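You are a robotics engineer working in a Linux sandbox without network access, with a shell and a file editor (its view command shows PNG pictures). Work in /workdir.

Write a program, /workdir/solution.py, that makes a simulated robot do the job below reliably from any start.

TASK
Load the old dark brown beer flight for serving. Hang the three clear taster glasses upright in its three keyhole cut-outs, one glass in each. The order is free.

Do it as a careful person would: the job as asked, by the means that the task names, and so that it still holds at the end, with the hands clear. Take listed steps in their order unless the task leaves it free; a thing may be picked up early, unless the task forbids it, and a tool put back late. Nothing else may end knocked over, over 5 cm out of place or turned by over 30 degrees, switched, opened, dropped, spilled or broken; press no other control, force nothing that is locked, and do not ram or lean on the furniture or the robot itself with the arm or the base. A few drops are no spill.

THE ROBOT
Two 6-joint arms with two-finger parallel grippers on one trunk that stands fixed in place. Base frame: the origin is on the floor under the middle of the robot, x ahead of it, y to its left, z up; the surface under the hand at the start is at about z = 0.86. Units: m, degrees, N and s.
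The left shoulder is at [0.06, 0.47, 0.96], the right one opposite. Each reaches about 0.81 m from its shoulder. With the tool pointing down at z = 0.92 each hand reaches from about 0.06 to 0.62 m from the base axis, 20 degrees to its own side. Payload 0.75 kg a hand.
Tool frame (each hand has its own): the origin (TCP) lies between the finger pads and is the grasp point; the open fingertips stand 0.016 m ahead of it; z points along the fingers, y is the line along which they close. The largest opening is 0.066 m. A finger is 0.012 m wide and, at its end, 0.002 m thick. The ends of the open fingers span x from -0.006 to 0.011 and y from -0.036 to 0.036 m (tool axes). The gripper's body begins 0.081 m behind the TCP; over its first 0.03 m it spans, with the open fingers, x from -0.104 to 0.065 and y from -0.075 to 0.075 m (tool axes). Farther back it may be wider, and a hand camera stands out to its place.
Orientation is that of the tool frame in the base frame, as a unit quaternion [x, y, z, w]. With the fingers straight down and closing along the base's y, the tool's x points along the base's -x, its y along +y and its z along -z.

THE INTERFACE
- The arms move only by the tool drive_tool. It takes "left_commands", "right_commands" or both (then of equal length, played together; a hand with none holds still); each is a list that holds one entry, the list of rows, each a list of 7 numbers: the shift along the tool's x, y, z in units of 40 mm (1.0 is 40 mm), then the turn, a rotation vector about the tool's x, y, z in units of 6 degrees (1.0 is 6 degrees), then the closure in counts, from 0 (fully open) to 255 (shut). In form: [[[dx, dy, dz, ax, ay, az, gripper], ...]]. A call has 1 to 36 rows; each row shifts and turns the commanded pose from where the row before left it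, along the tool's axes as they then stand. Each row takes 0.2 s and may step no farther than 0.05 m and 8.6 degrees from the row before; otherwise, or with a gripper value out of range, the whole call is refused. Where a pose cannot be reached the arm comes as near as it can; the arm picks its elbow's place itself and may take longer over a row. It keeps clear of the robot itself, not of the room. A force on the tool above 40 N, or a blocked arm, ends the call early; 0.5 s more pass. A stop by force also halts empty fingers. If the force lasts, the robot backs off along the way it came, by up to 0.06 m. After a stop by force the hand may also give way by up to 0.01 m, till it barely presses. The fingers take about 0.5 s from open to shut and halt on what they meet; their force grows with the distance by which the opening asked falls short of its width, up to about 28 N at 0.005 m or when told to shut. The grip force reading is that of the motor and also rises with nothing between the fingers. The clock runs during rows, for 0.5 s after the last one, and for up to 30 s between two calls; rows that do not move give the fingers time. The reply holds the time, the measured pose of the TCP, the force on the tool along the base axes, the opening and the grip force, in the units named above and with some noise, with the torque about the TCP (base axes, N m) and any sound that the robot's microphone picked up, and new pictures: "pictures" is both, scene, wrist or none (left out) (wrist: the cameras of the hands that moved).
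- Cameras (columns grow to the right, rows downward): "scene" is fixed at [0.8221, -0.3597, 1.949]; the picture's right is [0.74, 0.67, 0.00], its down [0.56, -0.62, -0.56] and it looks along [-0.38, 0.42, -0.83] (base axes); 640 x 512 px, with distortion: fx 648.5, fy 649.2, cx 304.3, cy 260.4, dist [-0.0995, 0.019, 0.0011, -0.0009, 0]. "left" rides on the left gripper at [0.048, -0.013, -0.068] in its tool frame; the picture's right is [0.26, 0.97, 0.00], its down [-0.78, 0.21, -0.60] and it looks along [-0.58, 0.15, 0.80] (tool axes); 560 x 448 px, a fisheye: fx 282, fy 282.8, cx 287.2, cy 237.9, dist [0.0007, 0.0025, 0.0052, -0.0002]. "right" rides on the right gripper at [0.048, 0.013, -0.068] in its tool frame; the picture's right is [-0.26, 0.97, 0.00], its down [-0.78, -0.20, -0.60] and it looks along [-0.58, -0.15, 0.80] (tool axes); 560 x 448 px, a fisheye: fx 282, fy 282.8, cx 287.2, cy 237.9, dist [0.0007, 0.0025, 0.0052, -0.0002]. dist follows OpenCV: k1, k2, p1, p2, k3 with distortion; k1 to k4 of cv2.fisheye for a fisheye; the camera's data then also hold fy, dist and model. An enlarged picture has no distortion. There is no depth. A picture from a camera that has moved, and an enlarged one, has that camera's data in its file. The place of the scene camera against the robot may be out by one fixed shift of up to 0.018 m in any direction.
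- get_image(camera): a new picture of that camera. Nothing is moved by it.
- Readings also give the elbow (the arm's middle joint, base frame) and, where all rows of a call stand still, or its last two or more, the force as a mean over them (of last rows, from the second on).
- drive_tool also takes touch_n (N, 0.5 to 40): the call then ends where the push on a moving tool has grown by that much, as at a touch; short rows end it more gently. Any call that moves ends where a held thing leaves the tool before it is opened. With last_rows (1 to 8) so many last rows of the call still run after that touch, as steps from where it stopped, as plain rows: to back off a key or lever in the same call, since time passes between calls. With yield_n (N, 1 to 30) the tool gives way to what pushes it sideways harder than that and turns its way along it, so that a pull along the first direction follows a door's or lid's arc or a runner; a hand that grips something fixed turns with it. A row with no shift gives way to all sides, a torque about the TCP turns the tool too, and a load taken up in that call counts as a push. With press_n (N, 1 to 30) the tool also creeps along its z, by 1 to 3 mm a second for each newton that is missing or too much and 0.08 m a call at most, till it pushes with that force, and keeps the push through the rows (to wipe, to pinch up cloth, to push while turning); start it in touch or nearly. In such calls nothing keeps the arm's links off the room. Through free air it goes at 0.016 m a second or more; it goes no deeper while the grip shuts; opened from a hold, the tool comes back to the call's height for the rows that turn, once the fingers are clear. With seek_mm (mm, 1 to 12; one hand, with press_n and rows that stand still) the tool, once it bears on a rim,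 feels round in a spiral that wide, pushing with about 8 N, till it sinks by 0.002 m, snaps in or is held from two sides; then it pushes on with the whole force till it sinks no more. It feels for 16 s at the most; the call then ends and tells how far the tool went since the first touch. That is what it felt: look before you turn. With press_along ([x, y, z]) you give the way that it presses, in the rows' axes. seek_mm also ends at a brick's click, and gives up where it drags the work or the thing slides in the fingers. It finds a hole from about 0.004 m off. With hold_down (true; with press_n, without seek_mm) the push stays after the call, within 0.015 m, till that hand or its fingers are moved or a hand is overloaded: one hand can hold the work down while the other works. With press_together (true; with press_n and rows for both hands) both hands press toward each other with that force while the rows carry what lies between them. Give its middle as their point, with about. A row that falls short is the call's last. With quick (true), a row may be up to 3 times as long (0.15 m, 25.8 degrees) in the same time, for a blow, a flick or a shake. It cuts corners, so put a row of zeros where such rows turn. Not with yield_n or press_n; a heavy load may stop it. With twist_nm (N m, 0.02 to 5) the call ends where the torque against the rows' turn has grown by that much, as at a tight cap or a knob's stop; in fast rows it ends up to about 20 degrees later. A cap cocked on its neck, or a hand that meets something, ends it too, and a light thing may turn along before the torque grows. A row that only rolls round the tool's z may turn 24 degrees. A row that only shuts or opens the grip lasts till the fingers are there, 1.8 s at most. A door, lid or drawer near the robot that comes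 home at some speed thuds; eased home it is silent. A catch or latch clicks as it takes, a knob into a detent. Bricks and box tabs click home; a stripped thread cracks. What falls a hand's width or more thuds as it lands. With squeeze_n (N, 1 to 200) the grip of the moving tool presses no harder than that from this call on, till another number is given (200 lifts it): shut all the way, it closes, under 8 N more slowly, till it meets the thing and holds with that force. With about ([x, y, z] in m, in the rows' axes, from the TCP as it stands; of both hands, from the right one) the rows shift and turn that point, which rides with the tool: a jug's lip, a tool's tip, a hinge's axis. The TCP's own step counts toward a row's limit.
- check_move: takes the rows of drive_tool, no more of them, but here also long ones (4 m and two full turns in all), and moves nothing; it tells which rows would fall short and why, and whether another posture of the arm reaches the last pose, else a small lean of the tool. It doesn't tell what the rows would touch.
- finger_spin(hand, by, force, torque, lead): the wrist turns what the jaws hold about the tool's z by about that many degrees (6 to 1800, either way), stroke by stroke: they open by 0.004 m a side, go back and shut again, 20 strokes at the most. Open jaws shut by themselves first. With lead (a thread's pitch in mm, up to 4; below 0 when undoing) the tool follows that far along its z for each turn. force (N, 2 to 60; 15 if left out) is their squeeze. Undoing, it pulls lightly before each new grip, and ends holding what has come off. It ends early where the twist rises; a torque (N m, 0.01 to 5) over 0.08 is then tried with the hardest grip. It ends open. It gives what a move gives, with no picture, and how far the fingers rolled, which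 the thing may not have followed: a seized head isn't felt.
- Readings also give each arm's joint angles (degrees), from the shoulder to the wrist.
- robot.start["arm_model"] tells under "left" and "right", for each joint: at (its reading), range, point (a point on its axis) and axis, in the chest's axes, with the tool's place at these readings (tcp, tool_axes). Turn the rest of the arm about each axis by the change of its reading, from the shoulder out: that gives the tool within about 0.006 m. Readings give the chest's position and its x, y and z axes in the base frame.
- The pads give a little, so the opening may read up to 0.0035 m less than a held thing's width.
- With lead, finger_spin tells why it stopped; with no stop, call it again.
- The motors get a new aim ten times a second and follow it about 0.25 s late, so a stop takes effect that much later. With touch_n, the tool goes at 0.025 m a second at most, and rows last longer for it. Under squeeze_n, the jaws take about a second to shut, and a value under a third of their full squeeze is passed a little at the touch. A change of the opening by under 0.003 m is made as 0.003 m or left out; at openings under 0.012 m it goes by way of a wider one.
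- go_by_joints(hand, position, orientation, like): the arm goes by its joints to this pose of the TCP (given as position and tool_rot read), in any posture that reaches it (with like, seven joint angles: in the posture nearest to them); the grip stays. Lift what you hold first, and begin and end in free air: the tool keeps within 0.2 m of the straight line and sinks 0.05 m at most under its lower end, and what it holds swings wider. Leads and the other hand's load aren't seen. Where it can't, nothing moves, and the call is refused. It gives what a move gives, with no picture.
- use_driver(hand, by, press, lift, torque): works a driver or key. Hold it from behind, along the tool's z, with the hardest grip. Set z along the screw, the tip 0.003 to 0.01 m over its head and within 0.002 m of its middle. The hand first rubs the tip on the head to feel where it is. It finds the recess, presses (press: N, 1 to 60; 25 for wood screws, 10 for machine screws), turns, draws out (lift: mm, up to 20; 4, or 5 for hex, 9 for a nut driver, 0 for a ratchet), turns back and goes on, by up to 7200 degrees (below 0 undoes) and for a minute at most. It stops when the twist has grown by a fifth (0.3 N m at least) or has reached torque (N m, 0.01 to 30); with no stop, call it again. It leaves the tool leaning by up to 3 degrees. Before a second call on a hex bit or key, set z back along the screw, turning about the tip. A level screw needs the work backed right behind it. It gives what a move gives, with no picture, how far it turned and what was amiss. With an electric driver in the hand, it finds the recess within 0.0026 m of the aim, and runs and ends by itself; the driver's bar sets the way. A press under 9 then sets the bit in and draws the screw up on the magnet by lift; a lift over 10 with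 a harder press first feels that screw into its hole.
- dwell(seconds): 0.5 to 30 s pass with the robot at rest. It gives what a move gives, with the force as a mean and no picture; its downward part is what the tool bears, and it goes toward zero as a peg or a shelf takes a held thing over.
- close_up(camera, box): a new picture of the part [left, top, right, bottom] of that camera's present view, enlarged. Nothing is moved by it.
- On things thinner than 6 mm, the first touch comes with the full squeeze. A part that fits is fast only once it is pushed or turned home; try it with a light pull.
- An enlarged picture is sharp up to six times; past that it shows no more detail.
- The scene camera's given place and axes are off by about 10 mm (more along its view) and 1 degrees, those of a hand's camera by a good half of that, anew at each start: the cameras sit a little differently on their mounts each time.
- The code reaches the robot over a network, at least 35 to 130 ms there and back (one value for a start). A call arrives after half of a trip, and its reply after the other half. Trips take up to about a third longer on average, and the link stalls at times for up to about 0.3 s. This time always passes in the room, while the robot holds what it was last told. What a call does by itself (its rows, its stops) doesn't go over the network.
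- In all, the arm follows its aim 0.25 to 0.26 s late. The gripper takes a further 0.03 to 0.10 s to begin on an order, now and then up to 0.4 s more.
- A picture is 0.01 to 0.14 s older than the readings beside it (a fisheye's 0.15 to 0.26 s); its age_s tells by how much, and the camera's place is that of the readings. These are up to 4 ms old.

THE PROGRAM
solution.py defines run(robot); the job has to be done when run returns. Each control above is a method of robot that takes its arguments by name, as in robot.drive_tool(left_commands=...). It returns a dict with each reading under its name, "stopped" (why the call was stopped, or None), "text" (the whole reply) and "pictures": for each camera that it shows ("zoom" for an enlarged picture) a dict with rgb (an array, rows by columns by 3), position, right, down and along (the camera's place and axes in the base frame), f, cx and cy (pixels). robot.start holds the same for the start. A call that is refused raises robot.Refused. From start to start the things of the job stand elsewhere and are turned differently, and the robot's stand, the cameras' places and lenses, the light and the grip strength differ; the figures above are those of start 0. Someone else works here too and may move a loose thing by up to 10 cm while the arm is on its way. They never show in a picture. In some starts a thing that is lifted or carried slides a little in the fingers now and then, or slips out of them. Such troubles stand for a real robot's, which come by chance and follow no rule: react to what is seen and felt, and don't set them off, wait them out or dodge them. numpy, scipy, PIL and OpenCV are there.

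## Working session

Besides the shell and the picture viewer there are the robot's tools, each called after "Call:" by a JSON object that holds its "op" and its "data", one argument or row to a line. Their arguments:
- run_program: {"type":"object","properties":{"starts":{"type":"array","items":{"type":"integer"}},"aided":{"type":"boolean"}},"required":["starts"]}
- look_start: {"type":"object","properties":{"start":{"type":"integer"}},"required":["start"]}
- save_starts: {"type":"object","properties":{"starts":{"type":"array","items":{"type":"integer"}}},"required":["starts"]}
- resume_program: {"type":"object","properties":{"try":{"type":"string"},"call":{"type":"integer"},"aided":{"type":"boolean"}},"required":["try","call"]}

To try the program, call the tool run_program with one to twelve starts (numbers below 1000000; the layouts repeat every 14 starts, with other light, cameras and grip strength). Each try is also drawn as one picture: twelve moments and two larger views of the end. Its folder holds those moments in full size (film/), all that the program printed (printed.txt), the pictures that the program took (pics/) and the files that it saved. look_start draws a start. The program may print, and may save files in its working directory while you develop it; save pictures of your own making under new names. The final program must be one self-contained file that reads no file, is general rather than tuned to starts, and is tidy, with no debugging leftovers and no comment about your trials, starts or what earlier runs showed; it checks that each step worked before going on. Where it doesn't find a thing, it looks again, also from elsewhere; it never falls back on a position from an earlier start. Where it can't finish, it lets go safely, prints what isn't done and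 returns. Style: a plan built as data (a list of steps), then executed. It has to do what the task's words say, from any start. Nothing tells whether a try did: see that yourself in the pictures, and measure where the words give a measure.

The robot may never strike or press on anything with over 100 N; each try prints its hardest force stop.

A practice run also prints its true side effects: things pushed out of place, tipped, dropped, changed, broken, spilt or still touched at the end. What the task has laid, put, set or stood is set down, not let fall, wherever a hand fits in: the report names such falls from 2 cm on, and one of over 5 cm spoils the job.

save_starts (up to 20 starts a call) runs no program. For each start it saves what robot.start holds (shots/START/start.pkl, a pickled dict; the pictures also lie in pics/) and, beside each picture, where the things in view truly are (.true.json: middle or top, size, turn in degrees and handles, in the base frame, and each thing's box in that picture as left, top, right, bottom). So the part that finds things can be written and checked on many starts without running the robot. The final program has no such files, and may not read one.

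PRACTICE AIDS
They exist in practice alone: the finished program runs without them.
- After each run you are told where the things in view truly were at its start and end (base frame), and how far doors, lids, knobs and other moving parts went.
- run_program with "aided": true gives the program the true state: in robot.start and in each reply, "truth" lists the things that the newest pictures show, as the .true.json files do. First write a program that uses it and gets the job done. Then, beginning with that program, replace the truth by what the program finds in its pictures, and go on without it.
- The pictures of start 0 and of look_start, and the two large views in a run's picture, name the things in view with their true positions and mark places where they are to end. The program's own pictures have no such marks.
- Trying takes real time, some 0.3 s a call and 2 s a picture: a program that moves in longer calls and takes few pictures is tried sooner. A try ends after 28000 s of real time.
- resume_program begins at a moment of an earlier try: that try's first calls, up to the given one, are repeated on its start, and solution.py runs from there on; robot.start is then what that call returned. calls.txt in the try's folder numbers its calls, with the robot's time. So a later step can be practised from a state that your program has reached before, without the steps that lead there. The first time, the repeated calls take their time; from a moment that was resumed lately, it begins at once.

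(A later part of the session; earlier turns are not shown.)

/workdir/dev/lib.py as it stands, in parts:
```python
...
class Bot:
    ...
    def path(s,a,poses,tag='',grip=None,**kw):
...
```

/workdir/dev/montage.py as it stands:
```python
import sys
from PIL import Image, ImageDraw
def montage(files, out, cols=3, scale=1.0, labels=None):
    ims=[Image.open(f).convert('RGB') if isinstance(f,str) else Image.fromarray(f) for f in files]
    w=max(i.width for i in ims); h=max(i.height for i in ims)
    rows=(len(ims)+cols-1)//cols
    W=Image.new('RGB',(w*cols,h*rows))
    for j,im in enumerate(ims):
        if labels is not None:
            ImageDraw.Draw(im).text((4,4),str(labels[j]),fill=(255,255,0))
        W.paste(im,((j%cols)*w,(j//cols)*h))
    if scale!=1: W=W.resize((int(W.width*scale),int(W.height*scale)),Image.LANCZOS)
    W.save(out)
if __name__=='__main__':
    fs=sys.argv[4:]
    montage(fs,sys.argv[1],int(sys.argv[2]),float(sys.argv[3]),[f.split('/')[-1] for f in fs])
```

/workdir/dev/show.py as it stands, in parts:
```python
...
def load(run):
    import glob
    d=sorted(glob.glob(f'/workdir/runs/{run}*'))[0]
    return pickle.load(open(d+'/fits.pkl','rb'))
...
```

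```bash
cd /workdir; cat dev/wrap.py; cat dev/show.py; ls dev; ls runs/011_start11 runs/011_start11/pics | head -80
```

```text
import sys,pickle,time,traceback; sys.path.insert(0,'/workdir/dev')
import numpy as np, cv2
import main as M
np.set_printoptions(precision=1,suppress=True,linewidth=220)
KNOWN=('stopped','text','time','chest position','chest axes','truth','pictures','taken','stops so far')
class Proxy:
    def __init__(s,r): s.r=r; s.start=r.start; s.Refused=r.Refused; s.n=0; s.things={}; s.truth=r.start.get('truth',[]); s.state=r.start; s.fits=[]; s.glasses=None
    def __getattr__(s,name):
        def f(**kw):
            r=getattr(s.r,name)(**kw); s.n+=1
            if 'left_position' in r: s.state=r
            if 'truth' in r: s.truth=r['truth']
            if name!='close_up':
                for line in r['text'].split('\n'):
                    k=line.split(':')[0]
                    if line and k not in KNOWN and not k.startswith(('left_','right_','left joints','right joints','picture')): print(f'  #{s.n} LINE',line[:300])
            return r
        return f
def run(robot):
    P=Proxy(robot); fit0=M.View.fit
    def fit(v,shape,p,R,doubt,*a,**k):
        f=fit0(v,shape,p,R,doubt,*a,**k); who=sys._getframe(1).f_code.co_name; up=sys._getframe(2).f_code.co_name
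        name=type(shape).__name__; out=f"  #{P.n} t={P.state['time']} {up}/{who} {name[-6:]} s={f.score:.2f} d={(f.p-p)*1000} tilt={np.degrees(f.R[:2,2])}"
        if 'Glass' in name:
            T=[t for t in P.truth if 'glass' in t['name']]
            if T:
                c=f.p+0.0525*f.R[:,2]; t=min(T,key=lambda t:np.linalg.norm(t['centre']-c))
                out+=f" E={(c-t['centre'])*1000} true={t['centre']} {t['tilt']}"
        if name=='Flight':
            for t in P.truth:
                if t['name']=='old beer flight':
                    Rt=M.turn(np.radians(t['yaw']+90)*M.UP); out+=f" E={(f.p-np.r_[t['centre'][:2],0.969]+Rt@[0.031,0,0])*1000} true={t['centre'][:2]} {t['yaw']}"
        if who=='see_load': out+=f" w={[P.state[x+'_width'] for x in ('left','right')]}"
        if not (who in('find_flight','<listcomp>') and f.score<0.48 or who=='find_glasses' and f.score<0.36): print(out)
        P.fits.append(dict(n=P.n,who=who,up=up,shape=name,picture=v.picture,eye=v.eye,p=p,R=R,doubt=doubt,args=(a,k),fit=tuple(f),truth=P.truth,state={k:x for k,x in P.state.items() if k not in('pictures','text','truth','arm_model')}))
        return f
    M.View.fit=fit
    move0=M.Arm.move
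    def move(A,*g,**k):
        n=P.n; move0(A,*g,**k)
        if k.get('within') or k.get('step',1)<0.007: print(f"     move {A.side} calls={P.n-n} miss={(A.pose()[0]-g[-1][0])*1000} w={P.state[A.side+'_width']} J={P.state[A.side+'_joint angles'][4:]} F={P.state[A.side+'_ft_force']}")
    M.Arm.move=move
    plan0=M.Planner.plan
    def plan(pl):
        t=time.time(); steps=plan0(pl)
        print('PLAN',f'{time.time()-t:.1f}s',np.round(pl.job.flight[0]*1000),'shift',pl.job.scene_shift*1000,'mounts',[a.mount*1000 for a in pl.job.arms])
        for s in steps:
            if s.heading is not None: print('    ',s.action,s.arm.side,np.round(np.array(s.place)*1000) if s.action!='hang' else s.place,round(np.degrees(s.heading)),round(np.degrees(s.pitch)))
        return steps
    M.Planner.plan=plan
    for name in ('fetch','hang','stand','lower'):
        def wrap(f,name):
            def g(job,step,*a): print('STEP',name,step.arm.side,f'#{P.n}'); return f(job,step,*a)
            return g
        setattr(M.Job,name,wrap(getattr(M.Job,name),name))
    try: M.run(P)
    finally: pickle.dump(P.fits,open('fits.pkl','wb'))
"""show.py run n [n...]: overlays of the fits made at these call numbers"""
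import sys,pickle; sys.path.insert(0,'/workdir/dev')
import numpy as np, cv2, os
import main as M
from montage import montage
def load(run):
    import glob
    d=sorted(glob.glob(f'/workdir/runs/{run}*'))[0]
    return pickle.load(open(d+'/fits.pkl','rb'))
def view(f): return M.View(f['picture'],f['eye']-f['picture']['position'])
def overlay(v,shape,p,R,im=None,gap=2,mode='rgb'):
    if im is None:
        if mode=='rgb': im=v.picture['rgb'].copy()
        else:
            g=cv2.GaussianBlur(v.layers['green'],(0,0),0.8)
            im=np.repeat(np.clip(128+(g-np.median(g))*1500,0,255).astype(np.uint8)[...,None],3,-1)
    eye=((v.eye-p)@R)[None,None].astype(np.float32)
    for layer,c,b,d in shape.probes(eye,gap/v.picture['f']):
        L=cv2.GaussianBlur(v.layers[layer],(0,0),0.6*gap)
        ub,ud=(v.pixels(x[0]@R.T+p).astype(np.float32) for x in (b,d))
        s=np.nan_to_num(np.tanh((cv2.remap(L,ub[None,:,0],ub[None,:,1],cv2.INTER_LINEAR,borderValue=np.nan)-cv2.remap(L,ud[None,:,0],ud[None,:,1],cv2.INTER_LINEAR,borderValue=np.nan))/c))[0]
        for uv,x in zip((ub+ud)/2,s):
            if np.abs(uv).max()<3000: cv2.circle(im,tuple(np.round(uv*16).astype(int)),24,(0,255,0) if x>0.4 else (255,0,0) if x<-0.2 else (0,80,255),-1,cv2.LINE_AA,4)
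    return im
if __name__=='__main__':
    F=load(sys.argv[1]); mode='green' if 'g' in sys.argv else 'rgb'; ns=[int(a) for a in sys.argv[2:] if a.isdigit()]; ims=[]; lab=[]
    for n in ns:
        im=None; l=str(n)
        for f in F:
            if f['n']==n:
                im=overlay(view(f),getattr(M,f['shape'])(),*f['fit'][1:],im=im,mode=mode); l+=f" {f['who']} {f['fit'][0]:.2f}"
        if im is not None: ims.append(im); lab.append(l)
    if os.path.exists('/tmp/m.png'): os.remove('/tmp/m.png')
    montage(ims,'/tmp/m.png',min(3,len(ims)),1.0,lab)
__pycache__
arm.py
e1.py
e2.py
e3.py
fit1.py
geo.py
lib.py
main.py
main_v1.py
main_v2.py
montage.py
obst.py
old_aided.py
show.py
t1.py
t10.py
t2.py
t3.py
t4.py
t5.py
t6.py
t7.py
t8.py
t9.py
tplan.py
view1.py
view2.py
view3.py
vis.py
wall.py
wrap.py
runs/011_start11:
calls.txt
film
film.png
fits.pkl
pics
printed.txt
solution.py

runs/011_start11/pics:
000_left.json
000_left.png
000_right.json
000_right.png
000_scene.json
000_scene.png
003_scene.json
003_scene.png
005_left.json
005_left.png
007_left.json
007_left.png
011_right.json
011_right.png
012_right.json
012_right.png
014_scene.json
014_scene.png
015_zoom.json
015_zoom.png
016_zoom.json
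016_zoom.png
017_zoom.json
017_zoom.png
018_zoom.json
018_zoom.png
019_zoom.json
019_zoom.png
020_zoom.json
020_zoom.png
021_zoom.json
021_zoom.png
022_zoom.json
022_zoom.png
023_zoom.json
023_zoom.png
024_zoom.json
024_zoom.png
027_left.json
027_left.png
029_left.json
029_left.png
032_left.json
032_left.png
034_left.json
034_left.png
038_scene.json
038_scene.png
039_zoom.json
039_zoom.png
040_zoom.json
040_zoom.png
041_zoom.json
041_zoom.png
042_zoom.json
042_zoom.png
043_zoom.json
043_zoom.png
044_zoom.json
044_zoom.png
045_zoom.json
045_zoom.png
046_zoom.json
046_zoom.png
047_zoom.json
047_zoom.png
048_zoom.json
048_zoom.png
049_zoom.json
049_zoom.png
```

```bash
cd /workdir; cat runs/011_start11/printed.txt | cut -c1-260 | head -150
```

```text
  #3 t=4.3 calibrate/find_flight Flight s=0.70 d=[ 0.3 -0.1  3.4] tilt=[-0.2  0.1] E=[ -1.7 -18.1   3.4] true=[0.633, 0.15] -90.0
  #5 t=9.3 run/calibrate ingers s=0.85 d=[ 7.  -0.4 -5.1] tilt=[ 1.8 -0.2]
  #6 t=9.3 run/calibrate Flight s=0.52 d=[ 7.1 46.3  4.8] tilt=[-1.1 -2. ] E=[ 5.3 28.2  8.2] true=[0.633, 0.15] -90.0
  #9 t=18.1 run/calibrate ingers s=0.91 d=[-1.6  5.2 -3.1] tilt=[1.8 0.5]
  #10 t=18.1 run/calibrate Flight s=0.36 d=[-19.6  64.3  14.2] tilt=[-3.3 -1.1] E=[-21.3  46.2  17.6] true=[0.633, 0.15] -90.0
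  #12 t=23.1 survey/find_flight Flight s=0.70 d=[-4.7 -4.8  0.1] tilt=[0.2 0.2]
  #13 t=23.1 survey/hangs Glass s=0.28 d=[18.1 -8.   1.4] tilt=[-13.2   8. ] E=[  66.6 -108.4   47.5] true=[0.536, 0.385, 0.913] 0
  #14 t=23.1 survey/hangs Glass s=0.29 d=[-12.7   6.7  -3.7] tilt=[ 4.6 -6.8] E=[  50.8 -197.4   43.8] true=[0.536, 0.385, 0.913] 0
  #15 t=23.1 survey/hangs Glass s=0.19 d=[ 5.9  0.9 -3.8] tilt=[-2.6  1. ] E=[  9.4 153.   44.2] true=[0.588, -0.054, 0.913] 0
  #16 t=23.1 survey/find_glasses Glass s=0.67 d=[-3.7  0.2  2.6] tilt=[0.  0.6] E=[-9.7 40.7  2.1] true=[0.536, 0.385, 0.913] 0
  #17 t=23.1 survey/find_glasses Glass s=0.68 d=[-1.5 -0.5 -1. ] tilt=[0.  0.4] E=[-9.5 33.9 -1.5] true=[0.588, -0.054, 0.913] 0
  #22 t=23.1 survey/find_glasses Glass s=0.44 d=[-16.5  43.2 -13.6] tilt=[ 0.1 -0.7] E=[ -5.4  28.6 -14.1] true=[0.354, 0.069, 0.913] 0
PLAN 0.7s [595. 187. 969.] shift [-6.3 55.3 -3.4] mounts [array([ 6.8, -0.8, -5.3]), array([-0.7, -5.4, -3.1])]
     fetch left [528. 424. 860.] 9 30
     hang left 2 -14 30
     fetch left [343. 110. 860.] -37 30
     hang left 1 -7 30
     fetch left [578. -19. 860.] -4 25
     hang left 0 -5 25
STEP fetch left #22
  #24 t=29.8 fetch/see_glass rGlass s=0.50 d=[ 21.9 -28.1  -8.6] tilt=[-0.3 -0.1] E=[13.3 10.6 -9.1] true=[0.536, 0.385, 0.913] 0
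     move left calls=1 miss=[ 0.6 -0.5  0.5] w=0.066 J=[-37.2, 39.5, 57.9] F=[1.3, 0.5, 7.2]
  #26 t=32.6 take/see_glass rGlass s=0.53 d=[ 1.2 -2.   6.6] tilt=[-1.4 -0.4] E=[13.5  8.2 -2.5] true=[0.536, 0.385, 0.913] 0
     move left calls=1 miss=[-0.9  0.2 -0.2] w=0.066 J=[-74.8, 32.6, 97.8] F=[1.2, -0.9, 6.2]
  #28 t=36.0 take/see_glass rGlass s=0.48 d=[ 6.7 -4.6  6.8] tilt=[-1.7  0.1] E=[19.9  4.2  4.4] true=[0.536, 0.385, 0.913] 0
     move left calls=1 miss=[-0.5 -1.2 -1.3] w=0.066 J=[-96.5, 34.9, 121.8] F=[3.1, 1.3, 6.8]
  #30 t=38.3 take/see_glass rGlass s=0.32 d=[ 36.8 -22.6  13.9] tilt=[-6.2  0.2] E=[-34.4  10.7  39. ] true=[0.623, 0.356, 0.892] 84
Looking again, because the glass is not where it was.
  #33 t=46.5 survey/find_flight Flight s=0.70 d=[-3.7 -5.1 -1.2] tilt=[0.  0.1]
  #34 t=46.5 survey/hangs Glass s=0.28 d=[11.3 -6.8  1.9] tilt=[-10.6   3.1] E=[  2. -78.  75.] true=[0.597, 0.351, 0.887] 83
  #35 t=46.5 survey/hangs Glass s=0.22 d=[-10.7   1.2  -3.5] tilt=[ 1.4 -2.6] E=[ -10.1 -165.3   70.5] true=[0.597, 0.351, 0.887] 83
  #36 t=46.5 survey/hangs Glass s=0.15 d=[ 4.7  1.1 -4.3] tilt=[-2.8  0.1] E=[  9.4 152.1  43.6] true=[0.588, -0.054, 0.913] 0
  #37 t=46.5 survey/find_glasses Glass s=0.68 d=[-2.4 -2.1  1.8] tilt=[-0.3  0.2] E=[-10.7  37.1   1.3] true=[0.588, -0.054, 0.913] 0
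  #47 t=56.2 survey/find_glasses Glass s=0.67 d=[  3.9 -11.5 -11.3] tilt=[-0.1  0. ] E=[ 19.8   4.5 -11.8] true=[0.354, 0.069, 0.913] 0
  #47 t=56.2 survey/find_glasses Glass s=0.37 d=[ 0.9  5.2 -0.3] tilt=[ 0.1 -0. ] E=[74.  14.2 25.2] true=[0.597, 0.351, 0.887] 83
  #47 t=56.2 survey/find_glasses Glass s=0.65 d=[ -4.5   4.6 -21. ] tilt=[ 0.4 -0.4] E=[ 42.8   3.2 -21.5] true=[0.588, -0.054, 0.913] 0
  #50 t=66.3 survey/find_glasses Glass s=0.39 d=[ 5.7  0.1 -2.6] tilt=[-0.1 -0. ] E=[52.6 29.1 -3.1] true=[0.588, -0.054, 0.913] 0
  #50 t=66.3 survey/find_glasses Glass s=0.39 d=[-12.2   1.6 -20.4] tilt=[ 0.6 -0.2] E=[ 95.3  20.4 -20.9] true=[0.588, -0.054, 0.913] 0
  #50 t=66.3 survey/find_glasses Glass s=0.36 d=[-16.8   0.6 -36.9] tilt=[ 1.2 -0.1] E=[151.3   9.5 -37.4] true=[0.588, -0.054, 0.913] 0
  #53 t=72.9 survey/find_glasses Glass s=0.41 d=[-15.3 -23.8 -35.9] tilt=[0.2 1.1] E=[ 31.9  76.1 -36.4] true=[0.588, -0.054, 0.913] 0
  #56 t=83.1 survey/find_glasses Glass s=0.61 d=[-1.9 -2.4  0.5] tilt=[-0.2  0. ] E=[24.9 61.7 -0. ] true=[0.588, -0.054, 0.913] 0
  #56 t=83.1 survey/find_glasses Glass s=0.64 d=[ 0.1 -2.4  0.6] tilt=[-0.3 -0.2] E=[-14.2  33.4   0.1] true=[0.354, 0.069, 0.913] 0
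  #56 t=83.1 survey/find_glasses Glass s=0.49 d=[-19.3 -16.5 -26.2] tilt=[0.6 0.3] E=[ 78.3  72.8 -26.7] true=[0.588, -0.054, 0.913] 0
PLAN 1.0s [596. 187. 969.] shift [-6.3 55.3 -3.4] mounts [array([ 6.8, -0.8, -5.3]), array([-0.7, -5.4, -3.1])]
     fetch left [370.  81. 860.] -36 30
     hang left 2 -14 30
     fetch left [579. -19. 860.] -4 25
     hang left 0 -5 25
STEP fetch left #56
  #58 t=88.7 fetch/see_glass rGlass s=0.64 d=[-2.6 -9.8 -7.1] tilt=[-0.5 -0.7] E=[13.4  2.  -7.6] true=[0.354, 0.069, 0.913] 0
     move left calls=1 miss=[-0.1 -0.9  1.8] w=0.066 J=[-31.5, 35.8, 47.2] F=[1.4, -1.2, 7.4]
  #60 t=91.5 take/see_glass rGlass s=0.61 d=[ 0.8 -3.4  2.7] tilt=[-1.2  0.3] E=[13.5 -0.4 -4.9] true=[0.354, 0.069, 0.913] 0
     move left calls=1 miss=[ 0.4  0.7 -0.1] w=0.066 J=[-76.9, 24.8, 94.1] F=[0.5, -2.1, 6.0]
  #62 t=95.0 take/see_glass rGlass s=0.50 d=[ 1.1 -5.2  6.5] tilt=[-0.2  1.5] E=[15.5 -4.5  1.6] true=[0.354, 0.069, 0.913] 0
     move left calls=1 miss=[-0.2  0.1 -0.5] w=0.066 J=[-105.0, 27.1, 123.2] F=[2.7, -0.9, 7.6]
  #64 t=98.0 take/see_glass rGlass s=0.41 d=[-1.3 -2.7  4.2] tilt=[-0.5  1.1] E=[13.9 -7.6  5.8] true=[0.354, 0.069, 0.913] 0
     move left calls=1 miss=[1.4 1.6 0.1] w=0.066 J=[-110.1, 27.3, 128.7] F=[-5.2, 11.5, 3.0]
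  #66 t=100.2 take/see_glass rGlass s=0.44 d=[-3.3  1.3  0.5] tilt=[0.3 0.5] E=[11.4 -6.8  6.3] true=[0.354, 0.069, 0.913] 0
     move left calls=1 miss=[ 0.6  0.3 -0.7] w=0.066 J=[-110.5, 24.9, 126.6] F=[-7.2, 11.1, 0.6]
  #68 t=102.7 take/see_glass rGlass s=0.45 d=[-2.1  0.9 -1. ] tilt=[0.8 0.7] E=[ 9.7 -5.8  5.3] true=[0.354, 0.069, 0.913] 0
     move left calls=1 miss=[-1.7  0.2 -2.7] w=0.066 J=[-109.8, 23.0, 125.3] F=[-8.0, 10.8, 3.8]
  #70 t=105.5 take/see_glass rGlass s=0.46 d=[-0.9  0.6 -0.1] tilt=[0.6 0.9] E=[ 8.6 -5.   5.3] true=[0.354, 0.069, 0.913] 0
  #72 t=108.0 take/see_load rGlass s=0.46 d=[-0.2  0.6 -1.2] tilt=[0.2 1.4] E=[ 8.2 -4.6  4.6] true=[0.355, 0.069, 0.913] 0 w=[0.0588, 0.066]
  #74 t=110.0 check_load/see_load rGlass s=0.52 d=[-2.7 -0.2 -1.1] tilt=[0.6 1.8] E=[ 6.4 -4.2  4.2] true=[0.353, 0.067, 0.922] 0 w=[0.0588, 0.066]
  #76 t=112.2 check_load/see_load rGlass s=0.48 d=[ 0.9  0.1 -0.1] tilt=[0.8 1.8] E=[ 8.2 -4.2  4.4] true=[0.354, 0.069, 0.936] 1 w=[0.0588, 0.066]
  #78 t=116.3 check_load/see_load rGlass s=0.49 d=[-0.6 -2.   1.4] tilt=[-0.5  3.5] E=[ 9.  -1.1  1.9] true=[0.292, 0.111, 1.057] 3 w=[0.0585, 0.066]
STEP hang left #78
  #80 t=119.6 check_load/see_load rGlass s=0.55 d=[-2.  -2.2 -0.1] tilt=[-0.4  1.6] E=[ 6.7 -0.3  2.3] true=[0.445, 0.098, 1.056] 1 w=[0.0585, 0.066]
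  #81 t=119.6 hang/find_flight Flight s=0.74 d=[-4.7  7.3 -0.7] tilt=[-0. -0.] E=[-6.7 37.3 -0.7] true=[0.633, 0.15] -90.0
     move left calls=1 miss=[ 0.1 -2.   0.5] w=0.0585 J=[-54.3, 42.2, 68.1] F=[-10.5, 13.6, -6.0]
  #83 t=123.2 check_load/see_load rGlass s=0.55 d=[-0.2  0.7 -0.2] tilt=[0.3 0.4] E=[ 6.2 -0.7  1.7] true=[0.469, 0.097, 1.04] 1 w=[0.0585, 0.066]
  #83 t=123.2 hang/see_flight Flight s=0.47 d=[ 10.4 -35.1   2.2] tilt=[-1.1  0.4] E=[4.8 1.8 2.2] true=[0.633, 0.15] -90.0
     move left calls=1 miss=[-0.  -0.5 -0.5] w=0.0578 J=[-50.7, 43.4, 62.2] F=[-13.9, 16.6, -6.8]
  #85 t=127.0 check_load/see_load rGlass s=0.57 d=[0.8 1.9 1. ] tilt=[-0.7 -0.1] E=[ 6.  -1.5  1.2] true=[0.517, 0.062, 1.038] 1 w=[0.0578, 0.066]
  #85 t=127.0 hang/see_flight Flight s=0.37 d=[-3.2 -0.9 -1. ] tilt=[-1.   0.6] E=[1.5 0.9 1.2] true=[0.633, 0.15] -90.0
     move left calls=3 miss=[ 0.4  0.3 -0.7] w=0.0578 J=[-40.1, 43.6, 47.5] F=[16.9, -18.5, -0.2]
  #90 t=134.8 check_load/see_load rGlass s=0.56 d=[-0.2  1.8  1. ] tilt=[ 0.3 -0.4] E=[ 5.1 -1.3 -0. ] true=[0.6, 0.064, 1.032] 1 w=[0.0578, 0.066]
STEP lower left #90
     move left calls=1 miss=[-0.5  0.1  0.5] w=0.0578 J=[-46.6, 37.8, 56.1] F=[4.1, -4.7, 5.7]
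  #92 t=137.8 lower/see_load rGlass s=0.53 d=[-0.6  1.2  1.3] tilt=[ 0.1 -0. ] E=[ 4.7 -1.2  1.4] true=[0.6, 0.063, 0.994] 1 w=[0.0578, 0.066]
     move left calls=1 miss=[-2.1 -1.3  0.9] w=0.0578 J=[-51.7, 34.5, 62.6] F=[-0.2, -2.7, 4.9]
  #94 t=141.1 lower/see_load rGlass s=0.58 d=[ 0.8 -0.  -0.3] tilt=[-1.   0.5] E=[ 4.5 -1.6  0.8] true=[0.599, 0.061, 0.966] 1 w=[0.0578, 0.066]
  #96 t=143.7 let_go/see_load rGlass s=0.59 d=[-0.1  0.4  0.5] tilt=[-0.8  0.1] E=[ 4.7 -1.8  1.5] true=[0.599, 0.061, 0.965] 1 w=[0.066, 0.066]
     move left calls=1 miss=[-2.1  0.8  1.5] w=0.066 J=[-60.2, 32.9, 73.5] F=[15.1, -15.1, -2.2]
  #98 t=147.5 let_go/see_glass rGlass s=0.46 d=[0.5 0.6 0.9] tilt=[-0.8  0.4] E=[ 5.3 -1.2  2.2] true=[0.599, 0.061, 0.965] 1
  #101 t=153.1 inspect/see_flight Flight s=0.60 d=[ 0.6 11.9 -0.9] tilt=[-0.8 -0.5] E=[ 3.2 11.8  0.3] true=[0.632, 0.151] -90.0
  #101 t=153.1 hang/inspect rGlass s=0.41 d=[-0.7 -3.1  2.9] tilt=[0.6 0.1] E=[ 9.2  9.4 -1.5] true=[0.599, 0.061, 0.965] 1
  #103 t=157.8 survey/find_flight Flight s=0.68 d=[-7.7 -1.9  2.4] tilt=[0.  0.2]
  #104 t=157.8 survey/hangs Glass s=0.21 d=[14.8 -6.3  5.2] tilt=[-11.9   5.4] E=[  0.2 -72.2  77.8] true=[0.597, 0.351, 0.887] 83
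  #105 t=157.8 survey/hangs Glass s=0.25 d=[-8.7  0.2 -2.4] tilt=[ 1.  -2.8] E=[-14.4 126.7  -6.5] true=[0.599, 0.061, 0.965] 1
  #106 t=157.8 survey/hangs Glass s=0.66 d=[ 4.3 -5.9  3.3] tilt=[-3.6  1.8] E=[-6.6 34.7 -0.8] true=[0.599, 0.061, 0.965] 1
  #107 t=157.8 survey/find_glasses Glass s=0.68 d=[-4.5 -1.   3.3] tilt=[0.1 0.4] E=[-12.5  38.4   2.8] true=[0.588, -0.054, 0.913] 0
  #112 t=157.8 survey/find_glasses Glass s=0.45 d=[-31.1  36.6 -24.8] tilt=[ 0.3 -0.2] E=[  6.1  10.3 -25.3] true=[0.588, -0.054, 0.913] 0
  #117 t=167.0 survey/find_glasses Glass s=0.63 d=[ -4.5   4.4 -21.7] tilt=[ 0.3 -0.4] E=[ 42.8   3.1 -22.2] true=[0.588, -0.054, 0.913] 0
  #120 t=177.0 survey/find_glasses Glass s=0.49 d=[ 4.7  1.6 -2.4] tilt=[ 0.1 -0.1] E=[51.8 25.5 -2.9] true=[0.588, -0.054, 0.913] 0
Looking again, because something has been moved.
  #121 t=177.0 survey/find_flight Flight s=0.69 d=[3.  0.5 3.5] tilt=[-0.3  0.1]
  #122 t=177.0 survey/hangs Glass s=0.24 d=[ 14.2 -11.2   4. ] tilt=[-8.6  9.6] E=[  1.6 -70.9  76.7] true=[0.597, 0.351, 0.887] 83
  #123 t=177.0 survey/hangs Glass s=0.27 d=[-3.2 -1.8 -6.5] tilt=[0.6 6.6] E=[-10.6 135.7 -10.8] true=[0.599, 0.061, 0.965] 1
  #124 t=177.0 survey/hangs Glass s=0.65 d=[ 4.4 -7.7  3.9] tilt=[-2.9  1.7] E=[-7.5 35.4 -0.2] true=[0.599, 0.061, 0.965] 1
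  #125 t=177.0 survey/find_glasses Glass s=0.66 d=[-3.6  2.9  2.3] tilt=[0.  0.3] E=[-11.6  37.2   1.8] true=[0.588, -0.054, 0.913] 0
  #127 t=177.0 survey/find_glasses Glass s=0.39 d=[-20.9  22.7  -8.2] tilt=[ 0.9 -0. ] E=[ 35.9 -23.3 -60.7] true=[0.599, 0.061, 0.965] 1
  #135 t=186.5 survey/find_glasses Glass s=0.36 d=[-3.5  3.1 -5.3] tilt=[0.1 0. ] E=[69.6 17.1 20.2] true=[0.597, 0.351, 0.887] 83
  #135 t=186.5 survey/find_glasses Glass s=0.63 d=[ -0.6   6.1 -20.9] tilt=[ 0.3 -0.4] E=[ 41.7   4.8 -21.4] true=[0.588, -0.054, 0.913] 0
  #138 t=196.5 survey/find_glasses Glass s=0.42 d=[-5.1 -0.3  9.2] tilt=[0.1 0.1] E=[156.   28.8 -43.3] true=[0.599, 0.061, 0.965] 1
PLAN 1.1s [591. 193. 969.] shift [-6.3 55.3 -3.4] mounts [array([ 6.8, -0.8, -5.3]), array([-0.7, -5.4, -3.1])]
     fetch left [578. -19. 860.] -4 25
     hang left 0 -4 25
STEP fetch left #138
  #140 t=203.1 fetch/see_glass rGlass s=0.60 d=[ 34.1 -19.9   0.7] tilt=[-1.8 -0.4] E=[22.2 14.5  0.2] true=[0.588, -0.054, 0.913] 0
     move left calls=1 miss=[-0.4 -0.6  0. ] w=0.066 J=[-36.6, 73.5, 63.5] F=[-0.7, 3.0, 3.9]
  #142 t=205.8 take/see_glass rGlass s=0.59 d=[ 1.6 -4.3 -1. ] tilt=[-1.5 -0.9] E=[24.1  9.7 -0.8] true=[0.588, -0.054, 0.913] 0
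     move left calls=1 miss=[-1.   0.1 -0.4] w=0.066 J=[-61.8, 60.9, 87.4] F=[1.3, -5.0, 5.2]
  #144 t=208.6 take/see_glass rGlass s=0.47 d=[-3.5 -8.6  9.5] tilt=[0.5 1.6] E=[22.4  3.4  8.7] true=[0.588, -0.054, 0.913] 0
     move left calls=1 miss=[-0.6  0.  -1.5] w=0.066 J=[-70.4, 59.8, 96.1] F=[2.5, -4.4, 5.5]
  #146 t=210.8 take/see_glass rGlass s=0.39 d=[-2.8 -1.6  2.3] tilt=[-1.5  1.8] E=[17.8  1.9 11. ] true=[0.588, -0.054, 0.913] 0
     move left calls=1 miss=[ 1.2  1.3 -1.8] w=0.066 J=[-71.2, 58.7, 97.9] F=[-9.0, 20.0, 1.2]
  #148 t=212.8 take/see_glass rGlass s=0.38 d=[-0.1 -0.1  2.8] tilt=[-1.3  1. ] E=[17.9  1.1 13.8] true=[0.588, -0.054, 0.913] 0
     move left calls=1 miss=[-0.9  0.3 -2.6] w=0.066 J=[-67.5, 56.2, 88.4] F=[-12.3, 23.7, 0.7]
  #150 t=215.6 take/see_glass rGlass s=0.47 d=[-6.7 -1.  -4.6] tilt=[-0.6  1.3] E=[11.7  0.4  9.2] true=[0.588, -0.054, 0.913] 0
     move left calls=1 miss=[-1.1  0.  -3.2] w=0.066 J=[-63.6, 55.7, 80.1] F=[-17.1, 28.6, -0.1]
  #152 t=218.3 take/see_glass rGlass s=0.46 d=[-1.9  0.4 -1.4] tilt=[-0.4  1. ] E=[10.1  0.6  7.8] true=[0.588, -0.054, 0.913] 0
     move left calls=6 miss=[ 0.  -0.1  1.4] w=0.0656 J=[-78.5, 52.6, 89.0] F=[16.2, -32.7, -8.2]
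  #159 t=226.2 take/see_glass rGlass s=0.44 d=[-4.6 -3.7 -0. ] tilt=[-0.1  1.3] E=[ 5.7 -2.8  7.8] true=[0.588, -0.054, 0.913] 1
Looking again, because the left arm cannot reach that far.
  #162 t=237.4 survey/find_flight Flight s=0.70 d=[-3.4  1.4  0.7] tilt=[-0.   0.1] E=[-7.4 37.4  0.7] true=[0.635, 0.156] -90.0
  #163 t=237.4 survey/hangs Glass s=0.25 d=[ 8.5 -0.9  8.3] tilt=[-4.6 -3.4] E=[  5.6 -71.6  82.1] true=[0.597, 0.351, 0.887] 83
  #164 t=237.4 survey/hangs Glass s=0.28 d=[-10.7  -2.8  -5.2] tilt=[6.2 6. ] E=[ -9.4 130.1  -7.8] true=[0.601, 0.066, 0.963] 11
  #165 t=237.4 survey/hangs Glass s=0.70 d=[-10.5  -0.8   2.6] tilt=[ 9.4 -1. ] E=[-8.  35.8 -0.1] true=[0.601, 0.066, 0.963] 11
  #166 t=237.4 survey/find_glasses Glass s=0.71 d=[-4.1  3.1  2.4] tilt=[-0.1  0.3] E=[-11.2  37.4   1.9] true=[0.587, -0.054, 0.913] 0
  #176 t=246.5 survey/find_glasses Glass s=0.37 d=[-0.5  1.1 -5.1] tilt=[-0.1 -0.1] E=[67.4 20.  20.4] true=[0.597, 0.351, 0.887] 83
  #176 t=246.5 survey/find_glasses Glass s=0.63 d=[ -8.9  14.6 -28.1] tilt=[ 0.5 -0.7] E=[ 54.6  -7.  -28.6] true=[0.587, -0.054, 0.913] 0
  #179 t=256.5 survey/find_glasses Glass s=0.39 d=[23.5 -9.2 29.7] tilt=[-0.8 -0.1] E=[146.7  24.7 -20.8] true=[0.601, 0.066, 0.963] 11
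  #179 t=256.5 survey/find_glasses Glass s=0.40 d=[-0.6  5.6  2.4] tilt=[ 0.  -0.2] E=[243.4  29.5 -48.1] true=[0.601, 0.066, 0.963] 11
  #179 t=256.5 survey/find_glasses Glass s=0.38 d=[ 4.9 -0.9 -1.5] tilt=[-0.3 -0.1] E=[52.7 27.9 -2. ] true=[0.587, -0.054, 0.913] 0
  #179 t=256.5 survey/find_glasses Glass s=0.37 d=[-13.    2.  -23.4] tilt=[ 0.7 -0. ] E=[110.7  15.9 -23.9] true=[0.587, -0.054, 0.913] 0
  #185 t=272.8 survey/find_glasses Glass s=0.62 d=[-4.7 -2.5  1. ] tilt=[-0.2  0.2] E=[23.2 61.6  0.5] true=[0.587, -0.054, 0.913] 0
  #185 t=272.8 survey/find_glasses Glass s=0.46 d=[-25.1  -6.4 -24.2] tilt=[0.9 0.2] E=[ 73.7  72.7 -24.7] true=[0.587, -0.054, 0.913] 0
PLAN 0.0s [597. 193. 969.] shift [-6.3 55.3 -3.4] mounts [array([ 6.8, -0.8, -5.3]), array([-0.7, -5.4, -3.1])]
     fetch left [577. -19. 860.] -4 25
     hang left 0 -4 25
STEP fetch left #185
  #187 t=279.3 fetch/see_glass rGlass s=0.57 d=[ 33.9 -20.4  -0.5] tilt=[-1.5 -0.8] E=[22.9 13.7 -1. ] true=[0.587, -0.054, 0.913] 0
     move left calls=1 miss=[-1.5 -0.8  1.5] w=0.066 J=[-36.6, 74.0, 62.7] F=[2.6, -6.0, 7.4]
  #189 t=282.1 take/see_glass rGlass s=0.57 d=[-0.4 -5.5  3.1] tilt=[-1.5 -0. ] E=[22.4  9.   2.1] true=[0.587, -0.054, 0.913] 0
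     move left calls=1 miss=[-0.4  0.6 -1. ] w=0.066 J=[-61.6, 61.0, 86.6] F=[2.0, -4.3, 5.7]
  #191 t=284.9 take/see_glass rGlass s=0.47 d=[-1.7 -7.2  6.4] tilt=[0.3 1.5] E=[22.4  3.2  8.5] true=[0.587, -0.054, 0.913] 0
     move left calls=1 miss=[-0.6  0.3 -0.7] w=0.066 J=[-70.2, 59.4, 95.8] F=[1.8, -4.6, 5.4]
  #193 t=287.2 take/see_glass rGlass s=0.44 d=[-1.8 -0.3  3.6] tilt=[-3.2  0.2] E=[17.3  1.8 12. ] true=[0.587, -0.054, 0.913] 0
     move left calls=1 miss=[ 0.5  1.8 -3.9] w=0.066 J=[-71.1, 58.9, 97.2] F=[-8.1, 19.0, 1.5]
```

View /workdir/runs/011_start11/film.png

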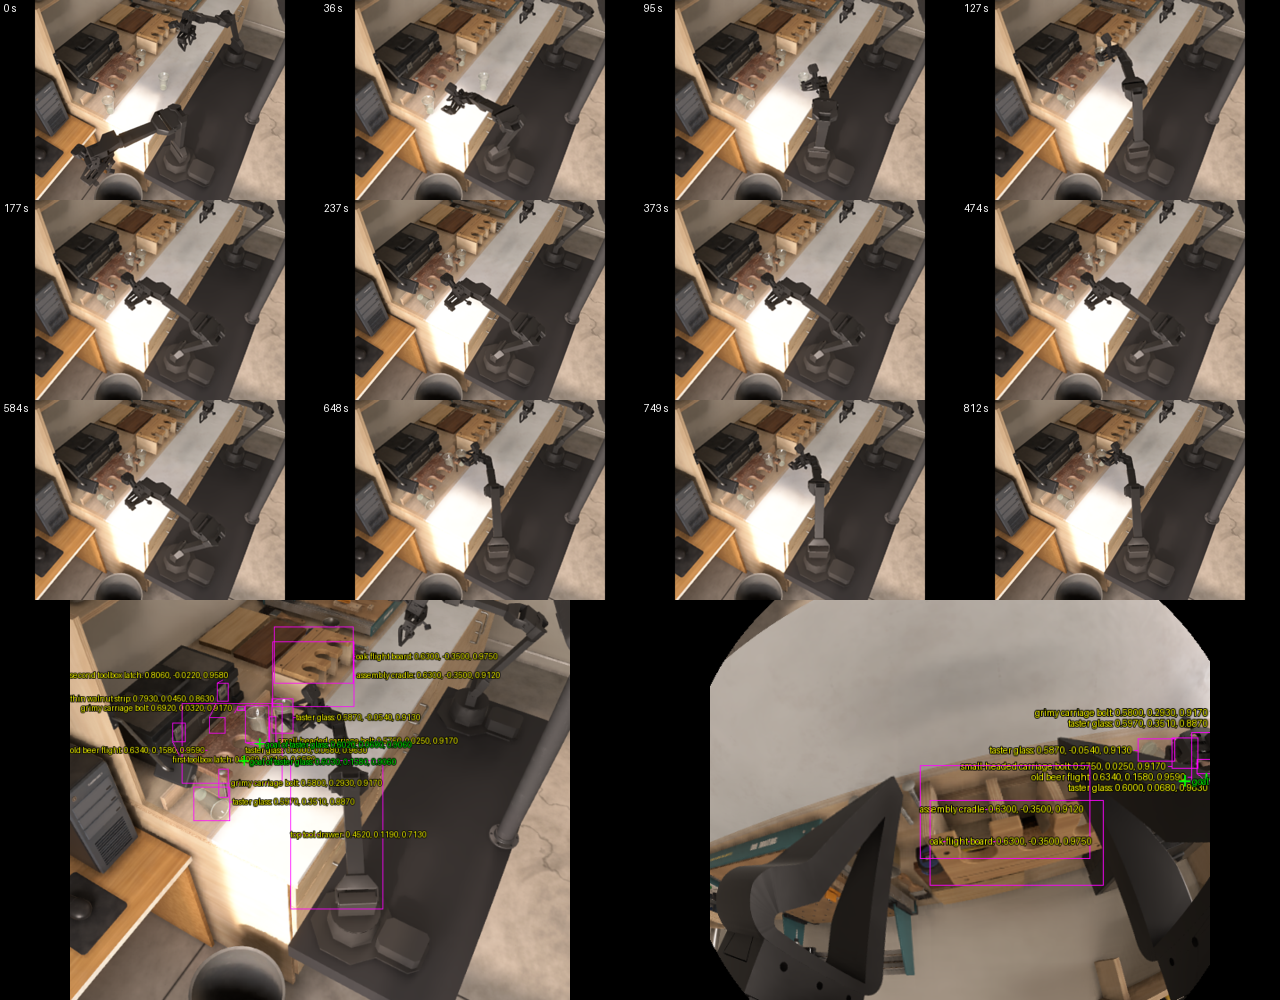

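```bash
cd /workdir; python dev/show.py 011_start11 3 6 10 24 26 28 30; sed -n 20,34p runs/011_start11/calls.txt | cut -c1-300; python - <<'E'
import pickle,numpy as np
F=pickle.load(open('runs/011_start11/fits.pkl','rb'))
for f in F:
    if f['n'] in (24,26,28,30):
        s=f['state']; print(f['n'],s['left_position'],s['left_tool_rot'],s['left_joint angles'],s['left_ft_force'],s['left_elbow'],f['fit'][1], [ (t['centre'],t['tilt']) for t in f['truth'] if 'glass' in t['name']])
E
```

```text
20 26.3 s close_up
21 26.5 s close_up
22 26.7 s close_up
23 29.8 s drive_tool
24 29.9 s get_image
25 32.6 s drive_tool
26 32.7 s get_image
27 36.0 s drive_tool
28 36.1 s get_image
29 38.3 s drive_tool
30 38.3 s get_image
31 42.1 s drive_tool
32 46.5 s drive_tool
33 46.5 s get_image
34 48.0 s close_up
24 [0.41, 0.4042, 1.0608] [-0.079, 0.958, 0.021, 0.274] [18.6, -18.5, 0.0, 114.8, -17.2, 56.1, 34.1] [-10.1, 5.3, -5.1] [0.0232, 0.482, 1.2629] [0.54963706 0.39565679 0.85143669] [([0.536, 0.385, 0.913], 0), ([0.354, 0.069, 0.913], 0), ([0.588, -0.054, 0.913], 0)]
26 [0.4311, 0.3754, 1.0119] [-0.075, 0.931, 0.03, 0.356] [25.9, -14.1, 0.0, 124.5, -37.2, 39.5, 57.9] [1.3, 0.5, 7.2] [0.0459, 0.477, 1.265] [0.55081715 0.39364049 0.85805896] [([0.536, 0.385, 0.913], 0), ([0.354, 0.069, 0.913], 0), ([0.588, -0.054, 0.913], 0)]
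28 [0.4286, 0.3734, 0.9878] [-0.071, 0.885, 0.035, 0.46] [30.5, -13.4, 0.0, 136.2, -74.8, 32.6, 97.8] [1.2, -0.9, 6.2] [0.05, 0.476, 1.266] [0.55747335 0.38907536 0.86489852] [([0.536, 0.385, 0.913], 0), ([0.354, 0.069, 0.913], 0), ([0.588, -0.054, 0.913], 0)]
30 [0.4358, 0.3686, 0.9636] [-0.07, 0.864, 0.038, 0.498] [32.1, -7.5, 0.0, 139.7, -96.5, 34.9, 121.8] [3.1, 1.3, 6.8] [0.0771, 0.46, 1.265] [0.59423695 0.36649503 0.87876799] [([0.623, 0.356, 0.892], 84), ([0.354, 0.069, 0.913], 0), ([0.588, -0.054, 0.913], 0)]
```

View /tmp/m.png

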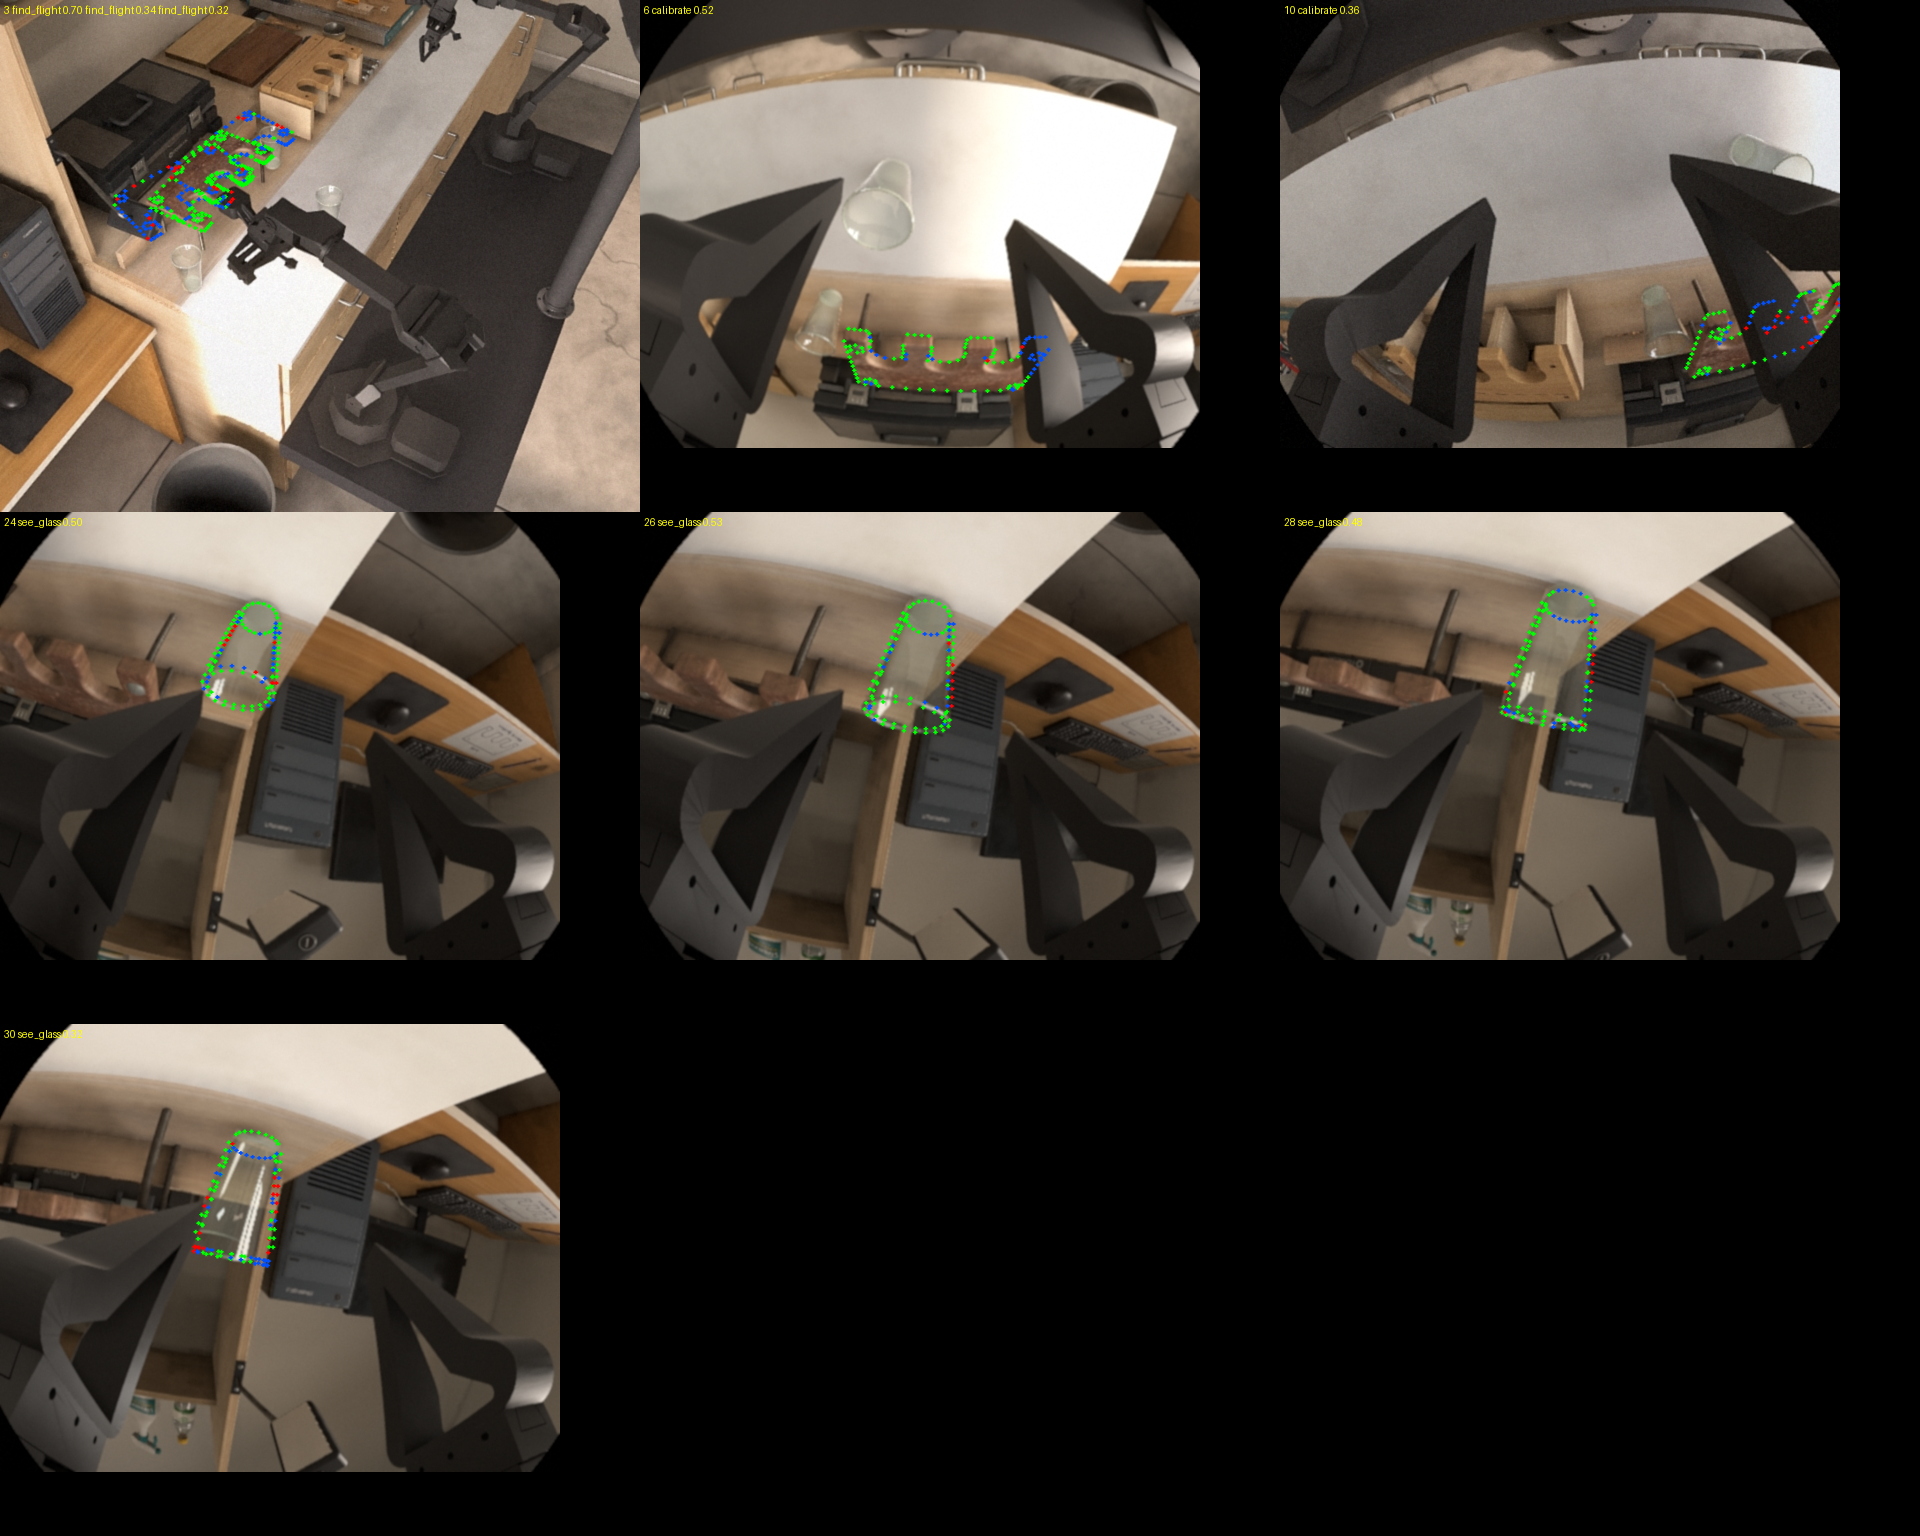

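```bash
cd /workdir; python - <<'E'
import pickle,numpy as np,sys,cv2
sys.path.insert(0,'dev')
from montage import montage
F=pickle.load(open('runs/011_start11/fits.pkl','rb'))
ims=[];lab=[]
for f in F:
    if f['n'] in (28,30):
        ims.append(cv2.resize(f['picture']['rgb'][40:290,130:380],None,fx=2.5,fy=2.5,interpolation=cv2.INTER_CUBIC)); lab.append(str(f['n'])+' '+str(f['picture'].get('age_s')))
for n in (12,33):
    f=[f for f in F if f['n']==n][0]
    ims.append(cv2.resize(f['picture']['rgb'][170:330,90:250],(625,625),interpolation=cv2.INTER_CUBIC)); lab.append(str(n))
montage(ims,'/tmp/m2.png',2,1.0,lab)
E
ls runs/011_start11/film; grep -n "LINE" runs/011_start11/printed.txt | head; tail -5 runs/011_start11/printed.txt | cut -c1-400; cat shots/11/pics/000_scene.true.json | head -60
```

```text
00_0s.png
01_36s.png
02_95s.png
03_127s.png
04_177s.png
05_237s.png
06_373s.png
07_474s.png
08_584s.png
09_648s.png
10_749s.png
11_812s.png
  #532 t=803.5 take/see_glass rGlass s=0.45 d=[-1.  -0.5 -1.7] tilt=[-0.7  0.7] E=[9.1 0.2 7.3] true=[0.587, -0.054, 0.913] 0
     move left calls=6 miss=[ 1.  -3.2  8.5] w=0.066 J=[-78.0, 53.4, 87.9] F=[17.5, -30.8, -6.0]
  #539 t=811.8 take/see_glass rGlass s=0.44 d=[-3.9 -3.9 -0. ] tilt=[0.2 1.7] E=[ 6.  -2.8  7.2] true=[0.587, -0.054, 0.913] 0
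Looking again, because the left arm cannot reach that far.
Not done: 2 of the three keyholes got no glass.
{"time_s": 0.0, "things": [{"name": "taster glass", "centre": [0.536, 0.385, 0.913], "size": [0.067, 0.065, 0.105], "yaw": 97.0, "tilt": 0, "foot_top_z": [0.86, 0.965], "box": [171, 245, 202, 293]}, {"name": "taster glass", "centre": [0.354, 0.069, 0.913], "size": [0.067, 0.065, 0.105], "yaw": 129.0, "tilt": 0, "foot_top_z": [0.86, 0.965], "box": [315, 185, 344, 232]}, {"name": "taster glass", "centre": [0.588, -0.054, 0.913], "size": [0.067, 0.065, 0.105], "yaw": -102.0, "tilt": 0, "foot_top_z": [0.86, 0.965], "box": [258, 126, 285, 169]}, {"name": "old beer flight third keyhole", "top": [0.601, 0.06, 0.906], "size": [0.054, 0.054], "yaw": -90.0}, {"name": "small-headed carriage bolt", "centre": [0.575, 0.017, 0.917], "size": [0.02, 0.019, 0.113], "yaw": -90.0, "tilt": 0, "foot_top_z": [0.86, 0.973], "box": [257, 147, 265, 183]}, {"name": "work light button", "centre": [0.51, 0.468, 1.153], "handles": [[0.508, 0.468, 1.153]], "moves": "slides", "axis": [1.0, 0.08, 0.0], "now": -0.0, "shut_open": [0.0, 0.002], "box": [155, 223, 160, 230]}]}
```

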